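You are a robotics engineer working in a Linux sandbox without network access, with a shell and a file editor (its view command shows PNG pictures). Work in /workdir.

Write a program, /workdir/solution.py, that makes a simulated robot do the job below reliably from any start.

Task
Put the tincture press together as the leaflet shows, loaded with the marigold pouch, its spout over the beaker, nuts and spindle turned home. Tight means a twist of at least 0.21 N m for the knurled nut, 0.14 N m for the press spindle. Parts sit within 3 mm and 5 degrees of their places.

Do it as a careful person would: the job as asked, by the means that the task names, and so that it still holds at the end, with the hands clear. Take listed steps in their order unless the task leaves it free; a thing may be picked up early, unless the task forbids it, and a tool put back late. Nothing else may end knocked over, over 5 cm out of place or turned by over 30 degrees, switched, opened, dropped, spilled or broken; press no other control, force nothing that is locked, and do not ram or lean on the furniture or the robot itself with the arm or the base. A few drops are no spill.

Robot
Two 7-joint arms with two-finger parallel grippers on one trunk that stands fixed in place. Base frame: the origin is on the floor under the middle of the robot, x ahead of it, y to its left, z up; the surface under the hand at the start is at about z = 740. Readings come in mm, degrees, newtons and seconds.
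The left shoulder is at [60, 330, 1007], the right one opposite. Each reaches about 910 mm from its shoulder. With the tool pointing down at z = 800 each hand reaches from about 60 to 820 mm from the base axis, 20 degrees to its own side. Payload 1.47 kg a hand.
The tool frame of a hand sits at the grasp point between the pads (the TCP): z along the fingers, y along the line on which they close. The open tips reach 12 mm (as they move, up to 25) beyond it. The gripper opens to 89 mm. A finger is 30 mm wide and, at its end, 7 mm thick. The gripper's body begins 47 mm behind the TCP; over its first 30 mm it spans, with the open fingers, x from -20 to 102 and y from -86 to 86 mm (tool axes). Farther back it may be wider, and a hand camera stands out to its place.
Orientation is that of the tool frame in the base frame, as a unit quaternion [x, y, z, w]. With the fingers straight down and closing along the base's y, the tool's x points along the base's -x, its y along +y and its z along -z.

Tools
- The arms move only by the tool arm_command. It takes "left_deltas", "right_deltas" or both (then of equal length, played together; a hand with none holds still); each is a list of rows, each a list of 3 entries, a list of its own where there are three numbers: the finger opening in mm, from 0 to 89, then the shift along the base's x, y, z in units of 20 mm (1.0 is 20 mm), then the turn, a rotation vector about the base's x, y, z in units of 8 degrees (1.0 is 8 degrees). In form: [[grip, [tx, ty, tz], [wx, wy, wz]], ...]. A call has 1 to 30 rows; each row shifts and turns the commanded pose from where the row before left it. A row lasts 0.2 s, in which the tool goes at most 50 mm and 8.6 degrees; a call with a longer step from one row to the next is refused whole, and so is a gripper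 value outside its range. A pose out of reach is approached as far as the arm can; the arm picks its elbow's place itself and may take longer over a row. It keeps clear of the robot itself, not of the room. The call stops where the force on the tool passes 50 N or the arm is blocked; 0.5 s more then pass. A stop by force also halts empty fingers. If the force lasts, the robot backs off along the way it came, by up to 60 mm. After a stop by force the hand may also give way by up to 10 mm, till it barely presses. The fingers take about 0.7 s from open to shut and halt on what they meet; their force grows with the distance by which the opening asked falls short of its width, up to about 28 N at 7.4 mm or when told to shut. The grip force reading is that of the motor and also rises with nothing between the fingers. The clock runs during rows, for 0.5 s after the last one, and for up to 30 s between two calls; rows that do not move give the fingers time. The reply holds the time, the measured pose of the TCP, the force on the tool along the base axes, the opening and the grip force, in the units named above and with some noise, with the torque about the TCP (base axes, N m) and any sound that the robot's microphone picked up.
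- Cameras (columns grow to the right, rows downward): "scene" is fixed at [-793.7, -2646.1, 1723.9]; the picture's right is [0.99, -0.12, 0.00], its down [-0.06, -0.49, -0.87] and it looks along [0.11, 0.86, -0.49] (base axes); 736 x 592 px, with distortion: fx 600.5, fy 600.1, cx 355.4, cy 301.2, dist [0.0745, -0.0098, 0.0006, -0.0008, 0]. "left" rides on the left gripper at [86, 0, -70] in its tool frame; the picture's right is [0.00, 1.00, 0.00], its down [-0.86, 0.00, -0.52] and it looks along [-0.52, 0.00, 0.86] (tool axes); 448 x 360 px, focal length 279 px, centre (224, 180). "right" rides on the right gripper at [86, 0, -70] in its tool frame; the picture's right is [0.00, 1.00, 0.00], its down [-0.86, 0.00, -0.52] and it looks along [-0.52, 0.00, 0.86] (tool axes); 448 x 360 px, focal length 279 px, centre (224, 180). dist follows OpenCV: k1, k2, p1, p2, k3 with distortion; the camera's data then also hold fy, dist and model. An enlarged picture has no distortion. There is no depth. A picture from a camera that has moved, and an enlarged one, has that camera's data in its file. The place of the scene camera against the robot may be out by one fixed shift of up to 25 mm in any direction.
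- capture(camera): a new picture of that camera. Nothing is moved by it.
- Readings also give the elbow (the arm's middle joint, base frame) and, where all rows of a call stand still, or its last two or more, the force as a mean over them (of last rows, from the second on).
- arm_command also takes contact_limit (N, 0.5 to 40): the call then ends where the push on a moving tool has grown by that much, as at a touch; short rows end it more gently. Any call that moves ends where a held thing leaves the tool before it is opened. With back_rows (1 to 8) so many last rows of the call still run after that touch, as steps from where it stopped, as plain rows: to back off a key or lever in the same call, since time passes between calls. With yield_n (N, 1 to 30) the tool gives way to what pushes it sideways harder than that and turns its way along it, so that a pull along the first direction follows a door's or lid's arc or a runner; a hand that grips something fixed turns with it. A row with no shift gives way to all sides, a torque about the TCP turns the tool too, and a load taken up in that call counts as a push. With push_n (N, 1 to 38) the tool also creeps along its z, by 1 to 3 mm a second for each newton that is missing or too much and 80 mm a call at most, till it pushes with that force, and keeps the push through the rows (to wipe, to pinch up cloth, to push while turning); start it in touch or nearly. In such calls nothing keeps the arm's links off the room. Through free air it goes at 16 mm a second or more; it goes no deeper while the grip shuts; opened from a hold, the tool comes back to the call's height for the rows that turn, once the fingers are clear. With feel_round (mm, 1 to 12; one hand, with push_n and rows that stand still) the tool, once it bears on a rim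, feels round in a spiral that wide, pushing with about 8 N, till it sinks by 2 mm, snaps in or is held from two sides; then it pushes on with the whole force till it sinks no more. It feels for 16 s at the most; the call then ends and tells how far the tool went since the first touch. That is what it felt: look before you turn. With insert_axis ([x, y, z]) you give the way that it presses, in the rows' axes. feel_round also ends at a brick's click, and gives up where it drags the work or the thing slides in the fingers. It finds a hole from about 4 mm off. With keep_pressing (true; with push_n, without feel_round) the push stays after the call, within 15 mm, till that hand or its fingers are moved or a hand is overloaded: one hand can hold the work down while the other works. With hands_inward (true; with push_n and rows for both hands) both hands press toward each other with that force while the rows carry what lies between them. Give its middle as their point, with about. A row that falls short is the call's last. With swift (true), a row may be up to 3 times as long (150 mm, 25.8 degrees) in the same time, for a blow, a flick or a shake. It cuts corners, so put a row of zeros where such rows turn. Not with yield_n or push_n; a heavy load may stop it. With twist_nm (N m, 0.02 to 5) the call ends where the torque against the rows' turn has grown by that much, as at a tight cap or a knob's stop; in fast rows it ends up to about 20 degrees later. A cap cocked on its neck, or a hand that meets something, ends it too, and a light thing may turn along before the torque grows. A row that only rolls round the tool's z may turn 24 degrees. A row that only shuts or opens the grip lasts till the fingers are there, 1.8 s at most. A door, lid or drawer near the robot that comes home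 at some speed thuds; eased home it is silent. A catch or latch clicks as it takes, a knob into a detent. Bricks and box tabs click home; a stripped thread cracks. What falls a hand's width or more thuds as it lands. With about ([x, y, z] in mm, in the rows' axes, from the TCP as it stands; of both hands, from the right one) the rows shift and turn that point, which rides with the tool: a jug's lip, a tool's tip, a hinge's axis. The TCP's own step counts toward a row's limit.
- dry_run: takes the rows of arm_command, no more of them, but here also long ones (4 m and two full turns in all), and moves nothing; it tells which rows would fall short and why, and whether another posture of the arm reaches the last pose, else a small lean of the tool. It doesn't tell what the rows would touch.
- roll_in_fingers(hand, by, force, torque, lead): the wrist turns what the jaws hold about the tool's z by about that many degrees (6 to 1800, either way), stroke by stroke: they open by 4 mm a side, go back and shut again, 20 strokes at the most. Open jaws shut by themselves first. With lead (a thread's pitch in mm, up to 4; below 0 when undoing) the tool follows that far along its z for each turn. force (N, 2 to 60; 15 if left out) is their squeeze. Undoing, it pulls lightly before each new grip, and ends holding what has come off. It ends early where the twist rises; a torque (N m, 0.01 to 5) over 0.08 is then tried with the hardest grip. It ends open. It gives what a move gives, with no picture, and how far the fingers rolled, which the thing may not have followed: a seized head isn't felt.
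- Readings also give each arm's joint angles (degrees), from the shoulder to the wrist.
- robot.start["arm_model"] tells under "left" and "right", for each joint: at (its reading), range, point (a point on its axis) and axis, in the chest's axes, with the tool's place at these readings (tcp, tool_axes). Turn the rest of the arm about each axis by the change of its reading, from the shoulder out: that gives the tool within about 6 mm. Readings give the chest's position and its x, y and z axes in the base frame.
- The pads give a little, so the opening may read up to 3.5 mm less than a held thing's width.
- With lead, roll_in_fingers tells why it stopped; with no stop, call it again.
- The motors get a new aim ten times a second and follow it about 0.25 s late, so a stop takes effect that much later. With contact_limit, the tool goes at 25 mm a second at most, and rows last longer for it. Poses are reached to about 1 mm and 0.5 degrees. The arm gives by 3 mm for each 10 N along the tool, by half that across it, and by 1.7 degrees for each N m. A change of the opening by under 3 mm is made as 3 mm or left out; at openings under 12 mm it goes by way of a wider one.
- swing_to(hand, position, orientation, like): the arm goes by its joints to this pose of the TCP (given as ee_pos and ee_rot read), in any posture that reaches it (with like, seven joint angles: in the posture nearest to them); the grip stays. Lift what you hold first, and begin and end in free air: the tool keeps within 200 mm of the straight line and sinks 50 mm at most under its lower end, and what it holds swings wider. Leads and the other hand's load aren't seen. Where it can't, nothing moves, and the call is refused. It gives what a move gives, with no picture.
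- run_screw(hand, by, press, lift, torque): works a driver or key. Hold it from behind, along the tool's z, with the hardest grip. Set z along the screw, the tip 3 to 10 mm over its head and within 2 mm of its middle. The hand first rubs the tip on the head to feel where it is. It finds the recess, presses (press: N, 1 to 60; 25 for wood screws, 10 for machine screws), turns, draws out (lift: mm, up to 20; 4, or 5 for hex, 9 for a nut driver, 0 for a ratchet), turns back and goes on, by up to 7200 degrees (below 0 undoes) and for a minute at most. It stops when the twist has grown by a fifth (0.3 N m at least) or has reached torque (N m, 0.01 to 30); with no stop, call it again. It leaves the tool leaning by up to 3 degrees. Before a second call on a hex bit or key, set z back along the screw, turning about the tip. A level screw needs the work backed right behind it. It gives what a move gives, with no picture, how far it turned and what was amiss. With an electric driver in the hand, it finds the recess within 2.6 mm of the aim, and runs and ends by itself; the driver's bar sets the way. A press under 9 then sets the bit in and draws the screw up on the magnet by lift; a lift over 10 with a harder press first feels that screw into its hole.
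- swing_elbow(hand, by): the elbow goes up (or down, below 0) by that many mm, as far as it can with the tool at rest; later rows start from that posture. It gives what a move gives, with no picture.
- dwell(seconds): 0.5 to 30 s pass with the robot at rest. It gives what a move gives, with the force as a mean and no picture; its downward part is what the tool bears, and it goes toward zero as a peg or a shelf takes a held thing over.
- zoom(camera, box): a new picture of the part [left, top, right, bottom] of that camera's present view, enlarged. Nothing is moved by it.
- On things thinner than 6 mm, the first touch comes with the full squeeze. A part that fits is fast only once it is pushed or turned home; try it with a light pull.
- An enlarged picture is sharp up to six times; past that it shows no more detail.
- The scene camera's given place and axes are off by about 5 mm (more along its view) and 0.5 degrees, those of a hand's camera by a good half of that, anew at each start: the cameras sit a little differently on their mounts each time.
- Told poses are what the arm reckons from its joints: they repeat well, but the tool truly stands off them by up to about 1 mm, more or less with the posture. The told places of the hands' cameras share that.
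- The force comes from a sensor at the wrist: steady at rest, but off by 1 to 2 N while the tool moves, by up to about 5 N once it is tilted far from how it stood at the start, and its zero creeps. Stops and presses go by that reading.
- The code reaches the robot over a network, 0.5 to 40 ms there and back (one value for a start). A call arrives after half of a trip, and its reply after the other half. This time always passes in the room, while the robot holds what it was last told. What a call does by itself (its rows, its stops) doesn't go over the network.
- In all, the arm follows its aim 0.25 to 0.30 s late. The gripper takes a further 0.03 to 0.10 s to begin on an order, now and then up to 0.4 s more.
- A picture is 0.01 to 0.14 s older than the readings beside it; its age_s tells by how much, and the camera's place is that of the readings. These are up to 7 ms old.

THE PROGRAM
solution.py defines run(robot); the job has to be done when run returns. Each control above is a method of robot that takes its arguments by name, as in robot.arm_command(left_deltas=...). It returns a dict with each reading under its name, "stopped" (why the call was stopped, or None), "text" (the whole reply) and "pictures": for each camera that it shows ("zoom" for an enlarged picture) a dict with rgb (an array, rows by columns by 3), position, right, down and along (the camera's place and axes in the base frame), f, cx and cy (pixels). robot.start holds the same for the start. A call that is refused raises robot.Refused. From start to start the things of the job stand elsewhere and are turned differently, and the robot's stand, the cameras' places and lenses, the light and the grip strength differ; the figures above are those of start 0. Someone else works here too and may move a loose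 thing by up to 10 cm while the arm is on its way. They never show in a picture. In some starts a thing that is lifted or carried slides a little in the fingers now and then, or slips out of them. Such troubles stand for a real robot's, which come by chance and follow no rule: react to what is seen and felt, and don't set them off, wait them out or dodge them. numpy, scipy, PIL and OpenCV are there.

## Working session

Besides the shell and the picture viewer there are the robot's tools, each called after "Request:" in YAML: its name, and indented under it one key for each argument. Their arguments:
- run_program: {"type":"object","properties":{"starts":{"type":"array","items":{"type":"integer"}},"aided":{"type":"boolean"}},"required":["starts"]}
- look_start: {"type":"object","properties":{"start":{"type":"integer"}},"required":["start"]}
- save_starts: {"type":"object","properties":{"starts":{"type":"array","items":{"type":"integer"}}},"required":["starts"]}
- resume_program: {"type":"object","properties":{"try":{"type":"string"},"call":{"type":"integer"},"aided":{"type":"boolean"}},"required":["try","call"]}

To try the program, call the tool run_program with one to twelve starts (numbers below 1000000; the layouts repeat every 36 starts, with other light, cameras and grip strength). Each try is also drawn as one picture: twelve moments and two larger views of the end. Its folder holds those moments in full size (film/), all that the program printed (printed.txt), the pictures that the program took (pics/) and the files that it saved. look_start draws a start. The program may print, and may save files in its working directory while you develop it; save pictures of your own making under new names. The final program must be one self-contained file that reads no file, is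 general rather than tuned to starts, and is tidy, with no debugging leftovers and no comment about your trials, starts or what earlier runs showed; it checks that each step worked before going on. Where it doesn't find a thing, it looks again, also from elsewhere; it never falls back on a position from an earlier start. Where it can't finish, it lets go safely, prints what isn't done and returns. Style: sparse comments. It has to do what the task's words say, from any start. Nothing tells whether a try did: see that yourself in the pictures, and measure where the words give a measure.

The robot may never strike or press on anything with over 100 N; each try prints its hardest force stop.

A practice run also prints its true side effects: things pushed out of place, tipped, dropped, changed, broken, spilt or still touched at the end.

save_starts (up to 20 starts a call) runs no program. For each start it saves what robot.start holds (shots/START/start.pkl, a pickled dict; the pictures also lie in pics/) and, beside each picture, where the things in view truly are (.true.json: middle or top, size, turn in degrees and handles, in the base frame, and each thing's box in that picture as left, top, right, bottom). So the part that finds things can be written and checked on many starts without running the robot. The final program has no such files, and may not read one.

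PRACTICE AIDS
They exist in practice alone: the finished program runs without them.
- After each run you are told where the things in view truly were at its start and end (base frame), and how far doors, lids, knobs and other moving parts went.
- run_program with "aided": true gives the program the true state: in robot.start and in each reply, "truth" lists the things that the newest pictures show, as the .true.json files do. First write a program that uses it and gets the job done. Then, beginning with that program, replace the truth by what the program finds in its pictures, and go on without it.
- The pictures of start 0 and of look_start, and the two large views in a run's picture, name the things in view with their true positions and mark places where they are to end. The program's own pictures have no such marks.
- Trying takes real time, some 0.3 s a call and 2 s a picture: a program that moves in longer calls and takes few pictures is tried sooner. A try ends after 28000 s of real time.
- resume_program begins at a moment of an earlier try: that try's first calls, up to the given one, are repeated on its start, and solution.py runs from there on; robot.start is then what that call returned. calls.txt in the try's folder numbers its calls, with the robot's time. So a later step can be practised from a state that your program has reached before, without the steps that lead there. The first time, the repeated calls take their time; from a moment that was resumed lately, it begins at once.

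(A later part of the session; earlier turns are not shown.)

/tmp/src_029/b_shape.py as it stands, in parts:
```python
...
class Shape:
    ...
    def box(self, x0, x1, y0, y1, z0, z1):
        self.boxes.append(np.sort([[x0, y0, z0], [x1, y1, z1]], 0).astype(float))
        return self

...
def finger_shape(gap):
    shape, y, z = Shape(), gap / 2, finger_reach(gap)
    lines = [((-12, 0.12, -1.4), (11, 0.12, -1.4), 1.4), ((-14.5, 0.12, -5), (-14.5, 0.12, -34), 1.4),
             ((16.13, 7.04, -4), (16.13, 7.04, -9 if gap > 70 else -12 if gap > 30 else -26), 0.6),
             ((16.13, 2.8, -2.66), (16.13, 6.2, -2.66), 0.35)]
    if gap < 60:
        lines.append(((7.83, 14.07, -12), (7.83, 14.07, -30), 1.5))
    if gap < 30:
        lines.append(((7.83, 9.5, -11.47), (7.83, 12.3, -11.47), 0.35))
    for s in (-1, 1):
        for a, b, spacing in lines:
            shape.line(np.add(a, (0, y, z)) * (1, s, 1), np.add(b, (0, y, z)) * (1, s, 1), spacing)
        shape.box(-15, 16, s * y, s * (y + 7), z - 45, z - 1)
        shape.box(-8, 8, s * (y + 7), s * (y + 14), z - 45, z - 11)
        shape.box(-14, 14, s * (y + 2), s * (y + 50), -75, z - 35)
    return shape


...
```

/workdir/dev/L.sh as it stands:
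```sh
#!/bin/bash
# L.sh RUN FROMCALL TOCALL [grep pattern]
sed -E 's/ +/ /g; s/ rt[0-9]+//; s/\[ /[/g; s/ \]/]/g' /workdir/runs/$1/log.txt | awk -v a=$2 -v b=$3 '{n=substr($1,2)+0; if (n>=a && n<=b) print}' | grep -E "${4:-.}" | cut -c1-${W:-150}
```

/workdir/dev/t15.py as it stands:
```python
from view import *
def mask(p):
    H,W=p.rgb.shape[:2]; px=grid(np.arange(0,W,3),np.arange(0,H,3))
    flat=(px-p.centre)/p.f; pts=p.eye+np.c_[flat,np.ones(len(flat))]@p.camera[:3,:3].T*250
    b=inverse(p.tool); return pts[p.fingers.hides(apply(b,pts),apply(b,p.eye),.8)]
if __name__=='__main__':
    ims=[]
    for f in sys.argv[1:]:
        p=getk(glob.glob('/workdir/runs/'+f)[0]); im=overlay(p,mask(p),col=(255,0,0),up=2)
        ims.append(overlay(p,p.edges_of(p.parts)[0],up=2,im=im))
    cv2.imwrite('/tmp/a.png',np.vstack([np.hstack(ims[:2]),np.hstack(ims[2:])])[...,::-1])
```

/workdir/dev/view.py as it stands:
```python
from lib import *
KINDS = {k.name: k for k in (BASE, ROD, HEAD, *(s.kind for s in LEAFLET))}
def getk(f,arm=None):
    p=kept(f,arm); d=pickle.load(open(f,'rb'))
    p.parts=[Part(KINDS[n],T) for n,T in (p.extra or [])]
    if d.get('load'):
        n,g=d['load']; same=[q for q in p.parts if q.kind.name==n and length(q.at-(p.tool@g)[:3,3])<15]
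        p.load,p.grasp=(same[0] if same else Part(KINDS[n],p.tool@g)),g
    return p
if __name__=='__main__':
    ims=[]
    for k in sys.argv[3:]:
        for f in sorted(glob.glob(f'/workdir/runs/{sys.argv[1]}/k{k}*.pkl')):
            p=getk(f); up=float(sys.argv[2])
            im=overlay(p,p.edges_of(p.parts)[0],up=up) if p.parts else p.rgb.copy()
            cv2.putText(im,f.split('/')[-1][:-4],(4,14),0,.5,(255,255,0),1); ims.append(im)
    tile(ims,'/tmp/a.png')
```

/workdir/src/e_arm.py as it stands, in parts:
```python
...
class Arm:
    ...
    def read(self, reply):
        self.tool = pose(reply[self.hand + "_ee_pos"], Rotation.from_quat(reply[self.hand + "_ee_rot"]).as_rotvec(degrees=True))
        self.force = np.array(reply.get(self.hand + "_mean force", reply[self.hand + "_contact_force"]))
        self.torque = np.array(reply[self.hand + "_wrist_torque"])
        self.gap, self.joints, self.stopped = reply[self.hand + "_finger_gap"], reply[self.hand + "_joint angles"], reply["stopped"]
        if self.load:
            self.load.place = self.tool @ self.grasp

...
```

```bash
cd /workdir/dev && cat e7.py; W=220 ./L.sh 039_start110 330 900 | tail -130
```

```text
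import traceback
def run(robot):
    job = Job(Spy(robot))
    step = LEAFLET[1]
    try:
        job.get_ready()
        def insert(arm, seat, depth):
            first = arm.grasp
            for tap in [(0, 0), (1, 0), (-1, 0), (0, 1), (0, -1), (1, 1), (-1, -1), (2, 0), (0, 2), (-2, 0), (0, -2), (0, 0)]:
                arm.settle(pose((*tap, depth + 5)) @ seat @ inverse(arm.grasp), apply(arm.grasp, (0, 0, 0)))
                arm.tare()
                log("ENTRY", tap, vec(inverse(raised(seat, depth + 5)) @ arm.load.place), off(arm.load))
                ok = job.lower(arm, raised(seat, depth - 45), 45)
                log("RESULT", tap, ok, vec(inverse(first) @ arm.grasp))
                if arm.probe(seat[2, 3] + depth + 15 - arm.load.at[2], 12): log('JAM UP'); break
                job.check_load(arm)
                if length(turn_between(first, arm.grasp)) > 6: log('SWUNG'); break
            Job.insert(job, arm, seat, depth)
        job.insert = insert
        job.persist(job.fit, step)
    except Exception:
        log('FAIL', traceback.format_exc())
LIMIT = 1200
[589 583s] RESULT (-1, 0) False [1.14 -0.94 -1.93 -1.19 -0.4 0.68]
[591 585s] load juice pan 0.59 0.59 0.6 [0.36 0.36 0.16 -0.06 0.01 0.] ERR [1.9 -0. 1.7] yaw 0.8 tilt 1/0.4 true [704.3 -30.2 964.]
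[594 589s] ENTRY (0, 1) [-0.12 1.34 0.07 0.07 -0.09 -0.31] ERR [2.1 -0.2 0.9] yaw 0.9 tilt 1/0.1 true [705.3 -28.2 956.]
[595 591s] down 42.7 True [0.35 -0.39 0.32] [-0.03 1.57]
[596 592s] stall 42.1 [-0.4 -1.62 1.25] [0.05 -0.08 0.03]
[597 592s] load juice pan 0.61 0.61 0.59 [-0.06 -0.15 0.15 -0.06 0.08 -0.21] ERR [1.5 -0.9 0.2] yaw 0.7 tilt 0/0.3 true [706.3 -28.2 949.]
[599 594s] down 41.32 False [1.05 -0.59 1.42] [0.76 0.05]
[600 596s] stall 41.14 [1.32 -0.66 1.52] [-0.08 -0.18 0.05]
[601 596s] load juice pan 0.61 0.61 0.61 [0.5 0.37 0.17 -0.06 0.1 0.06] ERR [1.5 -0.2 1.2] yaw 0.8 tilt 1/0.6 true [706.3 -29.2 947.]
[603 598s] down 29.5 False [0.25 -0.19 -0.48] [0.61 0.17]
[604 599s] stall 29.9 [0.17 -0.42 -0.25] [0.03 -0.06 0.04]
[605 599s] load juice pan 0.61 0.61 0.61 [0.02 -0. 0.07 0.07 0.03 0.15] ERR [1.7 -0.4 1.8] yaw 0.9 tilt 1/0.3 true [706.3 -29.2 935.]
[606 601s] down 16.41 True [1.15 -1.69 0.02] [1.04 0.12]
[607 602s] stall 15.59 [-0.16 -2.41 0.79] [-0.08 -0.11 -0.03]
[608 602s] load juice pan 0.58 0.58 0.58 [-2.12 -1.07 -0.06 0.17 -0.45 0.05] ERR [3.2 -1.3 1.2] yaw -0.2 tilt 2/0.1 true [707.3 -30. 921.]
[610 606s] down -2.65 False [0.45 -0.89 -0.18] [2.49 -1.37]
[610 606s] RESULT (0, 1) True [2.13 -1.74 -1.48 -1.03 -0.24 0.73]
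[612 610s] load juice pan 0.56 0.58 0.58 [1.03 0.93 0.14 -0.08 0.01 0.49] ERR [2. -0.3 2.3] yaw 0.5 tilt 2/0.3 true [706.3 -30. 965.]
[616 615s] ENTRY (0, -1) [-0.04 -1.48 0.29 0.24 0.06 0.23] ERR [2.2 -1.2 2.1] yaw 0.5 tilt 2/0.2 true [705.3 -30. 955.]
[617 618s] down 42.87 True [0.86 0.28 0.03] [0.8 -1.41]
[618 619s] stall 42.03 [0.84 0.15 0.31] [-0.02 0. 0.05]
[619 619s] load juice pan 0.58 0.61 0.61 [0.08 0.04 0.03 0.09 -0.05 0.45] ERR [1.6 -0.7 1.8] yaw 0.9 tilt 2/0.3 true [706.3 -30. 947.]
[620 620s] down 29.38 False [1.06 0.18 0.63] [0.24 -0.59]
[621 622s] stall 29.38 [1.17 0.3 0.3] [0.03 -0.03 0.08]
[622 622s] load juice pan 0.6 0.62 0.6 [0.12 0.06 -0.02 -0.03 -0.02 -0.12] ERR [1.5 -0.3 1.2] yaw 0.9 tilt 2/0.3 true [706.3 -30. 935.]
[624 626s] down -3.42 False [0.76 0.08 0.43] [0.58 -0.99]
[624 626s] RESULT (0, -1) True [0.31 -0.52 -1.35 -0.97 -0.21 1.55]
[626 630s] load juice pan 0.56 0.58 0.55 [0.5 0.53 -0.08 0.17 -0.22 0.31] ERR [1.2 0.4 2.4] yaw 1.1 tilt 2/0.6 true [706.3 -31. 964.]
[628 632s] ENTRY (1, 1) [0.72 1.01 0.03 -0.29 -0.18 -0.11] ERR [1. 0.4 2.9] yaw 1.1 tilt 2/0.3 true [707.3 -29.2 954.]
[629 635s] down 42.44 True [-0.61 -0.08 0.09] [0.53 1.23]
[630 636s] stall 42.38 [-0.58 -0.47 0.74] [0.09 -0.08 0.04]
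[631 636s] load juice pan 0.61 0.61 0.59 [-0.57 -0.6 0.06 0.06 -0.27 -0.51] ERR [1.9 -0.2 0.2] yaw 0.7 tilt 1/0.2 true [707.3 -29.2 949.]
[631 636s] RESULT (1, 1) False [0.35 -0.6 -1.58 -0.65 0.22 1.34]
[633 638s] load juice pan 0.58 0.58 0.58 [-0.07 -0.19 0.08 0.1 -0.19 -0.05] ERR [2. -0. 0.] yaw 0.7 tilt 1/0.3 true [707.3 -29.2 966.]
[635 640s] ENTRY (-1, -1) [-1.13 -0.52 0.29 -0. -0.05 -0.14] ERR [2.1 -0.3 0.1] yaw 0.1 tilt 1/0.0 true [704.3 -30. 957.]
[636 643s] down 42.08 True [0.73 0.16 0.49] [-0.21 -0.75]
[637 644s] stall 42.13 [2.53 0.81 0.69] [0.03 -0.14 0.04]
[638 644s] load juice pan 0.58 0.58 0.59 [0.79 0.41 0.17 -0.03 0.09 -0.37] ERR [1.2 -0. 1.2] yaw 0.8 tilt 1/0.5 true [705.3 -30.2 948.]
[640 646s] down 41.83 True [0.33 0.16 0.29] [-0.31 -0.88]
[641 647s] stall 41.15 [0.53 0.29 1.05] [-0.03 -0.1 0.05]
[642 647s] load juice pan 0.58 0.6 0.6 [0.49 0.33 0.13 0.02 0.05 0.28] ERR [0.5 0. 2.1] yaw 0.2 tilt 1/0.5 true [706.3 -30. 946.]
[642 647s] RESULT (-1, -1) False [-0.69 0.09 -1.27 -0.66 0.32 1.2]
[644 649s] load juice pan 0.57 0.57 0.58 [0.13 -0.05 0.15 0.12 -0.01 -0.24] ERR [1.1 0.2 2.7] yaw 0.9 tilt 1/0.2 true [705.3 -30.2 963.]
[646 652s] ENTRY (2, 0) [2.07 0.14 -0.69 0.04 -0.25 0.07] ERR [0.3 0.4 2.2] yaw 0.3 tilt 1/0.3 true [709.3 -30. 954.]
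[647 654s] down 43.1 True [-0.1 0.17 0.41] [1.81 0.05]
[648 655s] stall 42.68 [-0.42 -0.23 0.77] [0.14 -0.03 0.04]
[649 655s] load juice pan 0.58 0.57 0.57 [-0.6 -0.52 0.12 0.04 0.07 -0.06] ERR [1.8 -0.1 0.6] yaw 0.3 tilt 1/0.6 true [708.3 -30. 949.]
[649 655s] RESULT (2, 0) False [0.12 -0.3 -1.15 -0.79 0.44 0.9]
[651 657s] load juice pan 0.56 0.56 0.55 [0.34 0.23 0.23 0.07 -0.05 -0.24] ERR [1.6 -0.2 0.5] yaw 0.0 tilt 1/0.4 true [709.3 -30. 966.]
[653 660s] ENTRY (0, 2) [-0. 2.43 -0.13 -0.25 -0.67 0.21] ERR [1.3 -0.5 0.7] yaw -0.6 tilt 1/0.7 true [706.3 -26.8 956.]
[654 662s] down 42.67 True [0.17 -0.47 0.49] [0.29 1.93]
[655 663s] stall 42.12 [-0.77 -1.51 1.21] [0.04 -0.03 0.]
[656 663s] load juice pan 0.57 0.56 0.49 [-0.23 -0.33 0.19 -0.2 0.31 -0.33] ERR [2.3 -0.7 1.3] yaw 0.0 tilt 1/1.0 true [706.3 -28. 948.]
[658 665s] down 41.4 False [-0.33 -0.87 1.29] [1.13 0.37]
[659 666s] stall 41.3 [-0.04 -1.03 1.4] [-0.14 -0.05 -0.05]
[660 666s] load juice pan 0.59 0.59 0.56 [0.41 0.34 0.06 0.07 -0.08 0.15] ERR [1.8 -0.1 2.2] yaw 0.1 tilt 1/1.2 true [706.3 -29. 946.]
[660 666s] RESULT (0, 2) False [-0.11 -0.31 -0.62 -0.93 0.31 0.47]
[662 668s] load juice pan 0.55 0.55 0.55 [0.32 0.22 0.09 0.01 -0.16 0.07] ERR [1.1 0.6 1.9] yaw 0.3 tilt 1/0.8 true [706.3 -29. 964.]
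[664 671s] ENTRY (-2, 0) [-1.85 0.17 -0.6 -0.26 -0.13 0.1] ERR [0.4 0.4 1.3] yaw 0.3 tilt 1/0.3 true [705.3 -30. 955.]
[665 673s] down 40.69 False [0.99 0.41 0.43] [-1.36 0.21]
[666 674s] stall 40.69 [1.06 0.59 0.13] [0. -0.06 -0.07]
[667 674s] load juice pan 0.56 0.56 0.55 [-0.26 -0.4 0.05 -0.19 0.23 -0.52] ERR [1.7 0. 1.8] yaw -0.3 tilt 1/0.5 true [705.3 -30. 946.]
[669 677s] down 30.91 False [0.09 0.11 -0.27] [0.12 0.01]
[670 678s] stall 31.21 [-0.1 0.11 -0.08] [-0.03 -0.02 0.]
[671 678s] load juice pan 0.57 0.56 0.54 [0.21 0.27 0.13 -0.14 -0.01 0.26] ERR [1.1 0.5 1.3] yaw 0.1 tilt 1/0.6 true [706.3 -30. 937.]
[672 682s] down -3.45 False [0.49 0.31 0.03] [-0.39 -0.22]
[672 682s] RESULT (-2, 0) True [-0.14 -0.24 -0.09 -0.84 0. 0.27]
[674 685s] load juice pan 0.56 0.57 0.57 [0.57 0.38 0.09 0.07 -0.23 0.31] ERR [0.2 0.7 2.] yaw 0.4 tilt 1/0.4 true [706.3 -30. 965.]
[676 688s] ENTRY (0, -2) [-0.38 -2.42 0.28 -0.13 -0.35 0.14] ERR [-0.1 0.8 2.1] yaw 0.4 tilt 1/0.4 true [707.3 -33. 955.]
[677 690s] down 43.82 True [-0.08 0.36 0.08] [-0.67 -2.12]
[678 691s] stall 43.96 [-0.07 0.13 1.28] [0.1 -0.06 0.01]
[679 691s] load juice pan 0.56 0.56 0.56 [-0.29 -0.23 0.16 -0.2 0.06 -0.44] ERR [0.5 0.5 1.1] yaw -0.1 tilt 1/0.6 true [707.3 -33. 950.]
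[679 691s] RESULT (0, -2) False [-0.34 -0.09 0.27 -0.62 -0.03 0.14]
[681 693s] load juice pan 0.56 0.56 0.57 [0.34 0.27 0.09 0. -0.23 0.16] ERR [0.8 0.5 2.1] yaw 0.0 tilt 1/0.5 true [707.3 -33. 964.]
[683 696s] ENTRY (0, 0) [0.44 0.32 0. 0.11 -0.46 -0.2] ERR [0.7 0.6 1.9] yaw 0.0 tilt 1/0.5 true [707.3 -30. 955.]
[684 698s] down 40.0 False [-0.31 -0.04 0.01] [-0.46 0.12]
[685 700s] stall 40.0 [-0.1 -0.02 -0.02] [0.02 -0.01 0.01]
[686 700s] load juice pan 0.57 0.57 0.58 [0.12 -0.06 0.05 -0. -0.04 0.1] ERR [0.8 0.6 1.9] yaw 0.1 tilt 1/0.5 true [706.3 -30. 945.]
[687 701s] down 29.85 False [0.19 -0.14 -0.09] [-0.12 0.94]
[688 702s] stall 29.85 [0.15 -0.17 -0.01] [0.06 0.02 0.]
[689 702s] load juice pan 0.57 0.56 0.59 [0.21 0.29 0.14 -0.04 -0.11 -0.04] ERR [0.8 1.1 1.9] yaw 0.1 tilt 1/0.5 true [706.3 -30. 935.]
[690 706s] down -2.69 False [0.09 0.06 0.11] [-0.63 0.7]
[690 706s] RESULT (0, 0) True [-1.23 0.53 0.58 -0.28 0.11 0.36]
[692 709s] load juice pan 0.55 0.55 0.59 [0.37 0.36 0.05 0.13 -0.24 0.18] ERR [-0.6 1.5 2.] yaw -0.6 tilt 1/0.4 true [706.3 -29.8 964.]
[694 712s] entry (0, 0) [0.05 -0.02 -0.09 -0.14 0.02 0.16] ERR [-0.7 1.1 3.8] yaw -0.6 tilt 1/0.1 true [708.3 -30.8 953.]
[695 714s] down 150.83 True [-0.03 0.79 -0.23] [-0.66 -0.12]
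[696 715s] stall 151.16 [-1.94 0.98 1.71] [-0.06 0.02 0.01]
[697 715s] load juice pan 0.55 0.55 0.59 [0.25 -0.01 -0.01 0.16 -0.24 0.14] ERR [-1.2 1.6 3.5] yaw -0.5 tilt 2/0.2 true [708.3 -30.8 946.]
[699 718s] down 150.42 True [0.47 1.09 0.27] [-1.24 0.62]
[700 719s] stall 150.32 [-0.06 0.8 1.12] [-0.05 0.02 0.01]
[701 719s] load juice pan 0.53 0.54 0.57 [0.16 0.07 0.02 0.12 -0.04 -0.05] ERR [-1.3 1.9 4.7] yaw -0.5 tilt 2/0.3 true [707.3 -30.8 944.]
[703 720s] load juice pan 0.51 0.53 0.56 [0.5 0.39 0.03 0.01 -0.13 0.02] ERR [-1.6 2.5 5.9] yaw 0.5 tilt 2/0.5 true [707.3 -32. 960.]
[705 723s] entry [-1. -1.] [-0.99 -1.08 -0.24 -0.11 -0.1 0.16] ERR [-1.7 2.2 5.6] yaw 0.4 tilt 2/0.1 true [708.3 -33. 951.]
[706 726s] down 152.28 True [-0.36 0.64 0.78] [-1.35 -0.73]
[707 727s] stall 152.31 [-0.34 0.35 1.07] [0.14 -0.05 0.06]
[708 727s] load juice pan 0.54 0.53 0.55 [-1.4 -1.15 0.14 -0.29 0.33 -0.74] ERR [1.1 0.2 3.1] yaw -1.2 tilt 2/0.6 true [707.3 -31.8 948.]
[710 728s] load juice pan 0.56 0.57 0.58 [0.44 0.43 0.04 0.04 0.02 0.23] ERR [0.3 1.1 3.3] yaw -0.0 tilt 1/0.6 true [707.3 -33. 962.]
[712 731s] entry [-1. 1.] [-1. 1.13 0.03 -0.05 -0.22 0.15] ERR [0.3 1.2 2.9] yaw -0.6 tilt 1/0.2 true [706.3 -29.8 954.]
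[713 734s] down 148.37 False [0.69 0.17 0.26] [-0.99 0.89]
[714 735s] stall 148.47 [0.68 0.43 0.07] [0.07 0. -0.05]
[715 735s] load juice pan 0.57 0.57 0.59 [-0.01 -0.05 -0.01 -0.04 0.02 -0.09] ERR [0.4 0.9 2.9] yaw -0.8 tilt 1/0.4 true [706.3 -29.8 944.]
[716 736s] down 138.36 False [0.39 -0.53 0.26] [-0.98 0.82]
[717 737s] stall 138.46 [0.26 -0.43 -0.03] [-0.01 0.03 -0.08]
[718 737s] load juice pan 0.57 0.57 0.59 [-0. -0.04 -0.03 -0.03 -0.01 -0.03] ERR [0.3 1.1 2.9] yaw -0.8 tilt 1/0.3 true [706.3 -29.8 934.]
[719 739s] down 126.74 True [1.59 0.67 -0.34] [-1.06 0.98]
[720 740s] stall 126.1 [-1.59 0.43 0.32] [0.04 0.1 -0.08]
[721 740s] load juice pan 0.54 0.56 0.57 [1.1 0.52 0.05 -0.1 0.33 -0.04] ERR [-0.5 1.7 6.7] yaw -0.9 tilt 3/0.5 true [706.3 -29.8 918.]
[723 745s] down 67.55 True [2.29 2.87 -0.94] [-2.8 2.49]
[724 746s] stall 67.6 [-1.09 2.27 0.51] [0.12 0.03 -0.09]
[725 746s] load juice pan 0.29 0.51 0.6 [-2.21 -0.72 -3.97 0.02 4.27 0.26] ERR [0.7 0.1 12.] yaw -0.5 tilt 6/4.6 true [706.3 -29.8 850.]
[726 748s] TROUBLE Trouble('the juice pan did not go down to its seat') [array([340. , 410.6, 1130.1]), array([663.3, -48.2, 907.3])] [([696.0, -29.0, 876.0], 6)]
[731 756s] PLAN juice pan direct 32.12 right 4.9 [-118.8 -7.75 4.5] [-119.82 -10. 0.] [708.19 -28.87 873.54] [707.78 -29.88 798.52]
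[746 771s] frame 0.53 [-0.03 -0.11 0. 0. 0. 0.17]
[750 773s] seat 0.63 [-0.08 -0.15 0.46 0. 0. -0.1] [707.67 -30.14 798.98] 144.37 
[756 783s] hover juice pan 0.09 [-8.56 -10.58 0.] ERR [-6.7 -9.5 75.5] yaw 0.6 tilt 0/5.0 true [706.3 -30. 798.]
[756 783s] TROUBLE Lost('the juice pan is not where it was') [array([340. , 410.2, 1130.1]), array([661.8, -6.7, 967.8])] [([696.0, -30.0, 808.0], 0)]
[819 815s] spotted press basket 0.82 [522.62 41.19 740.] 0.0
[819 815s] spotted crossbar 0.82 [836.15 -252.04 740.] 17.57
[819 815s] spotted drain plate 0.79 [844.23 -86.1 740.] 0.0
[819 815s] spotted pressing plate 0.79 [779.33 200.51 740.] 0.0
[819 815s] spotted knurled nut 0.74 [759.82 -401.66 740.] 0.0
[819 815s] spotted press spindle 0.74 [737.91 -330.4 744.] 0.0
[819 815s] spotted handwheel 0.73 [630.96 -269.56 740.] 14.97
[819 815s] spotted spacer tube 0.72 [738.19 -260.26 748.] 0.0
[819 815s] spotted spacer tube 0.72 [738.35 -204.93 748.] 0.0
[819 815s] spotted marigold pouch 0.65 [768.1 345.18 740.] 0.0
[819 815s] spotted beaker 0.64 [502.46 -93.82 740.] 0.0
[819 815s] spotted knurled nut 0.43 [472.88 -231.55 740.] 0.0
[819 815s] SURVEY missing ['juice pan'] odd {}
[881 856s] SURVEY missing ['juice pan'] odd {}
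```

```bash
cd /workdir/dev && ls ../runs/039_start110 | grep -E "_(71[0-9]|72[0-9]|70[0-9])_" ; python t15.py "039_start110/k*_718_load*" "039_start110/k*_721_load*" "039_start110/k*_725_load*" "039_start110/k*_703_load*"
```

```text
k133_701_load.pkl
k134_703_load.pkl
k135_708_load.pkl
k136_710_load.pkl
k137_715_load.pkl
k138_718_load.pkl
k139_721_load.pkl
k140_725_load.pkl
```

View /tmp/a.png

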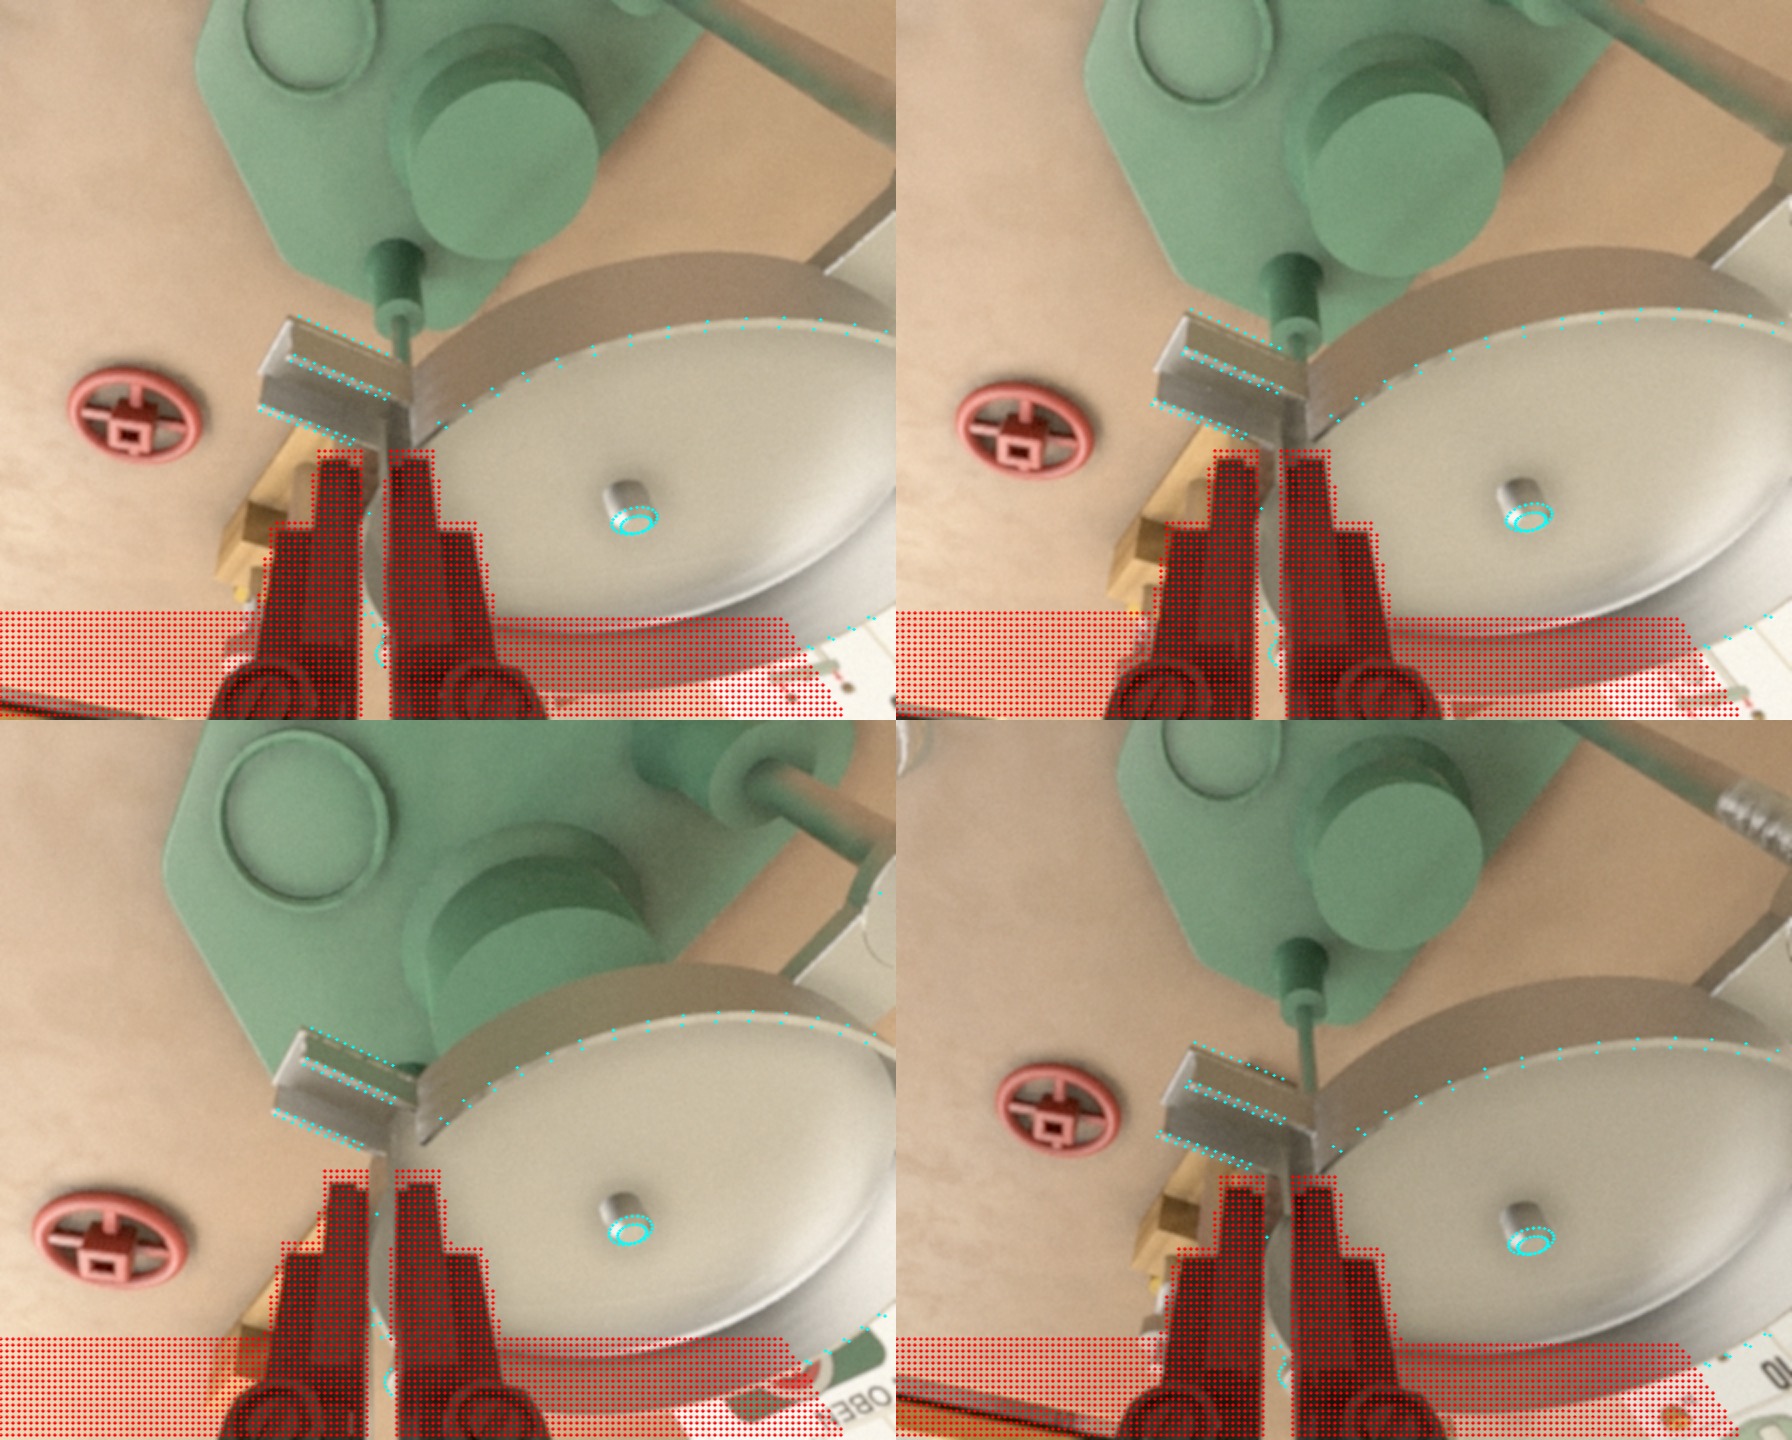

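```bash
cd /workdir/dev && python - <<'E'
import re
s=open('../src/b_shape.py').read()
s=s.replace("""        shape.box(-14, 14, s * (y + 2), s * (y + 50), -75, z - 35)
""","""        shape.box(-14, 14, s * (y + 2), s * (y + 16), -75, z - 38)
        shape.box(-14, 14, s * (y + 2), s * (y + 50), -75, z - 48)
""")
open('../src/b_shape.py','w').write(s)
E
ls ../runs/036_start130 | grep load | awk 'NR%3==0' | tr '\n' ' '; grep -E " load " ../runs/036_start130/log.txt | awk '{print $1,$5,$6}' | tr '\n' ';'
```

```text
k009_132_load.pkl k012_156_load.pkl k015_177_load.pkl k018_195_load.pkl k032_258_load.pkl k035_296_load.pkl k038_317_load.pkl k041_335_load.pkl k044_353_load.pkl k057_392_load.pkl k067_434_load.pkl k077_468_load.pkl k087_500_load.pkl k097_535_load.pkl k113_594_load.pkl k120_623_load.pkl k139_687_load.pkl k150_840_load.pkl k160_984_load.pkl k172_1100_load.pkl [123 beaker 0.65;[127 beaker 0.67;[132 beaker 0.59;[138 beaker 0.64;[147 beaker 0.63;[156 beaker 0.68;[162 beaker 0.69;[168 beaker 0.69;[177 beaker 0.68;[183 beaker 0.68;[189 beaker 0.59;[195 beaker 0.54;[227 juice pan;[231 juice pan;[258 juice pan;[266 juice pan;[288 juice pan;[296 juice pan;[304 juice pan;[310 juice pan;[317 juice pan;[323 juice pan;[329 juice pan;[335 juice pan;[341 juice pan;[347 juice pan;[353 juice pan;[357 juice pan;[388 juice pan;[392 juice pan;[425 drain plate;[429 drain plate;[434 drain plate;[460 press basket;[464 press basket;[468 press basket;[492 marigold pouch;[496 marigold pouch;[500 marigold pouch;[527 pressing plate;[531 pressing plate;[535 pressing plate;[559 spacer tube;[563 spacer tube;[594 spacer tube;[598 spacer tube;[620 crossbar 0.74;[623 crossbar 0.83;[655 crossbar 0.83;[659 crossbar 0.79;[687 knurled nut;[691 knurled nut;[836 knurled nut;[840 knurled nut;[976 press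 spindle;[980 press spindle;[984 press spindle;[1085 handwheel 0.71;[1089 handwheel 0.7;[1100 handwheel 0.68;[1109 handwheel 0.68;[1116 handwheel 0.68;
```

```bash
cd /workdir/dev && python t15.py "039_start110/k*_721_load*" "036_start130/k067*" "036_start130/k139*" "036_start130/k172*"
```

```text
(no output)
```

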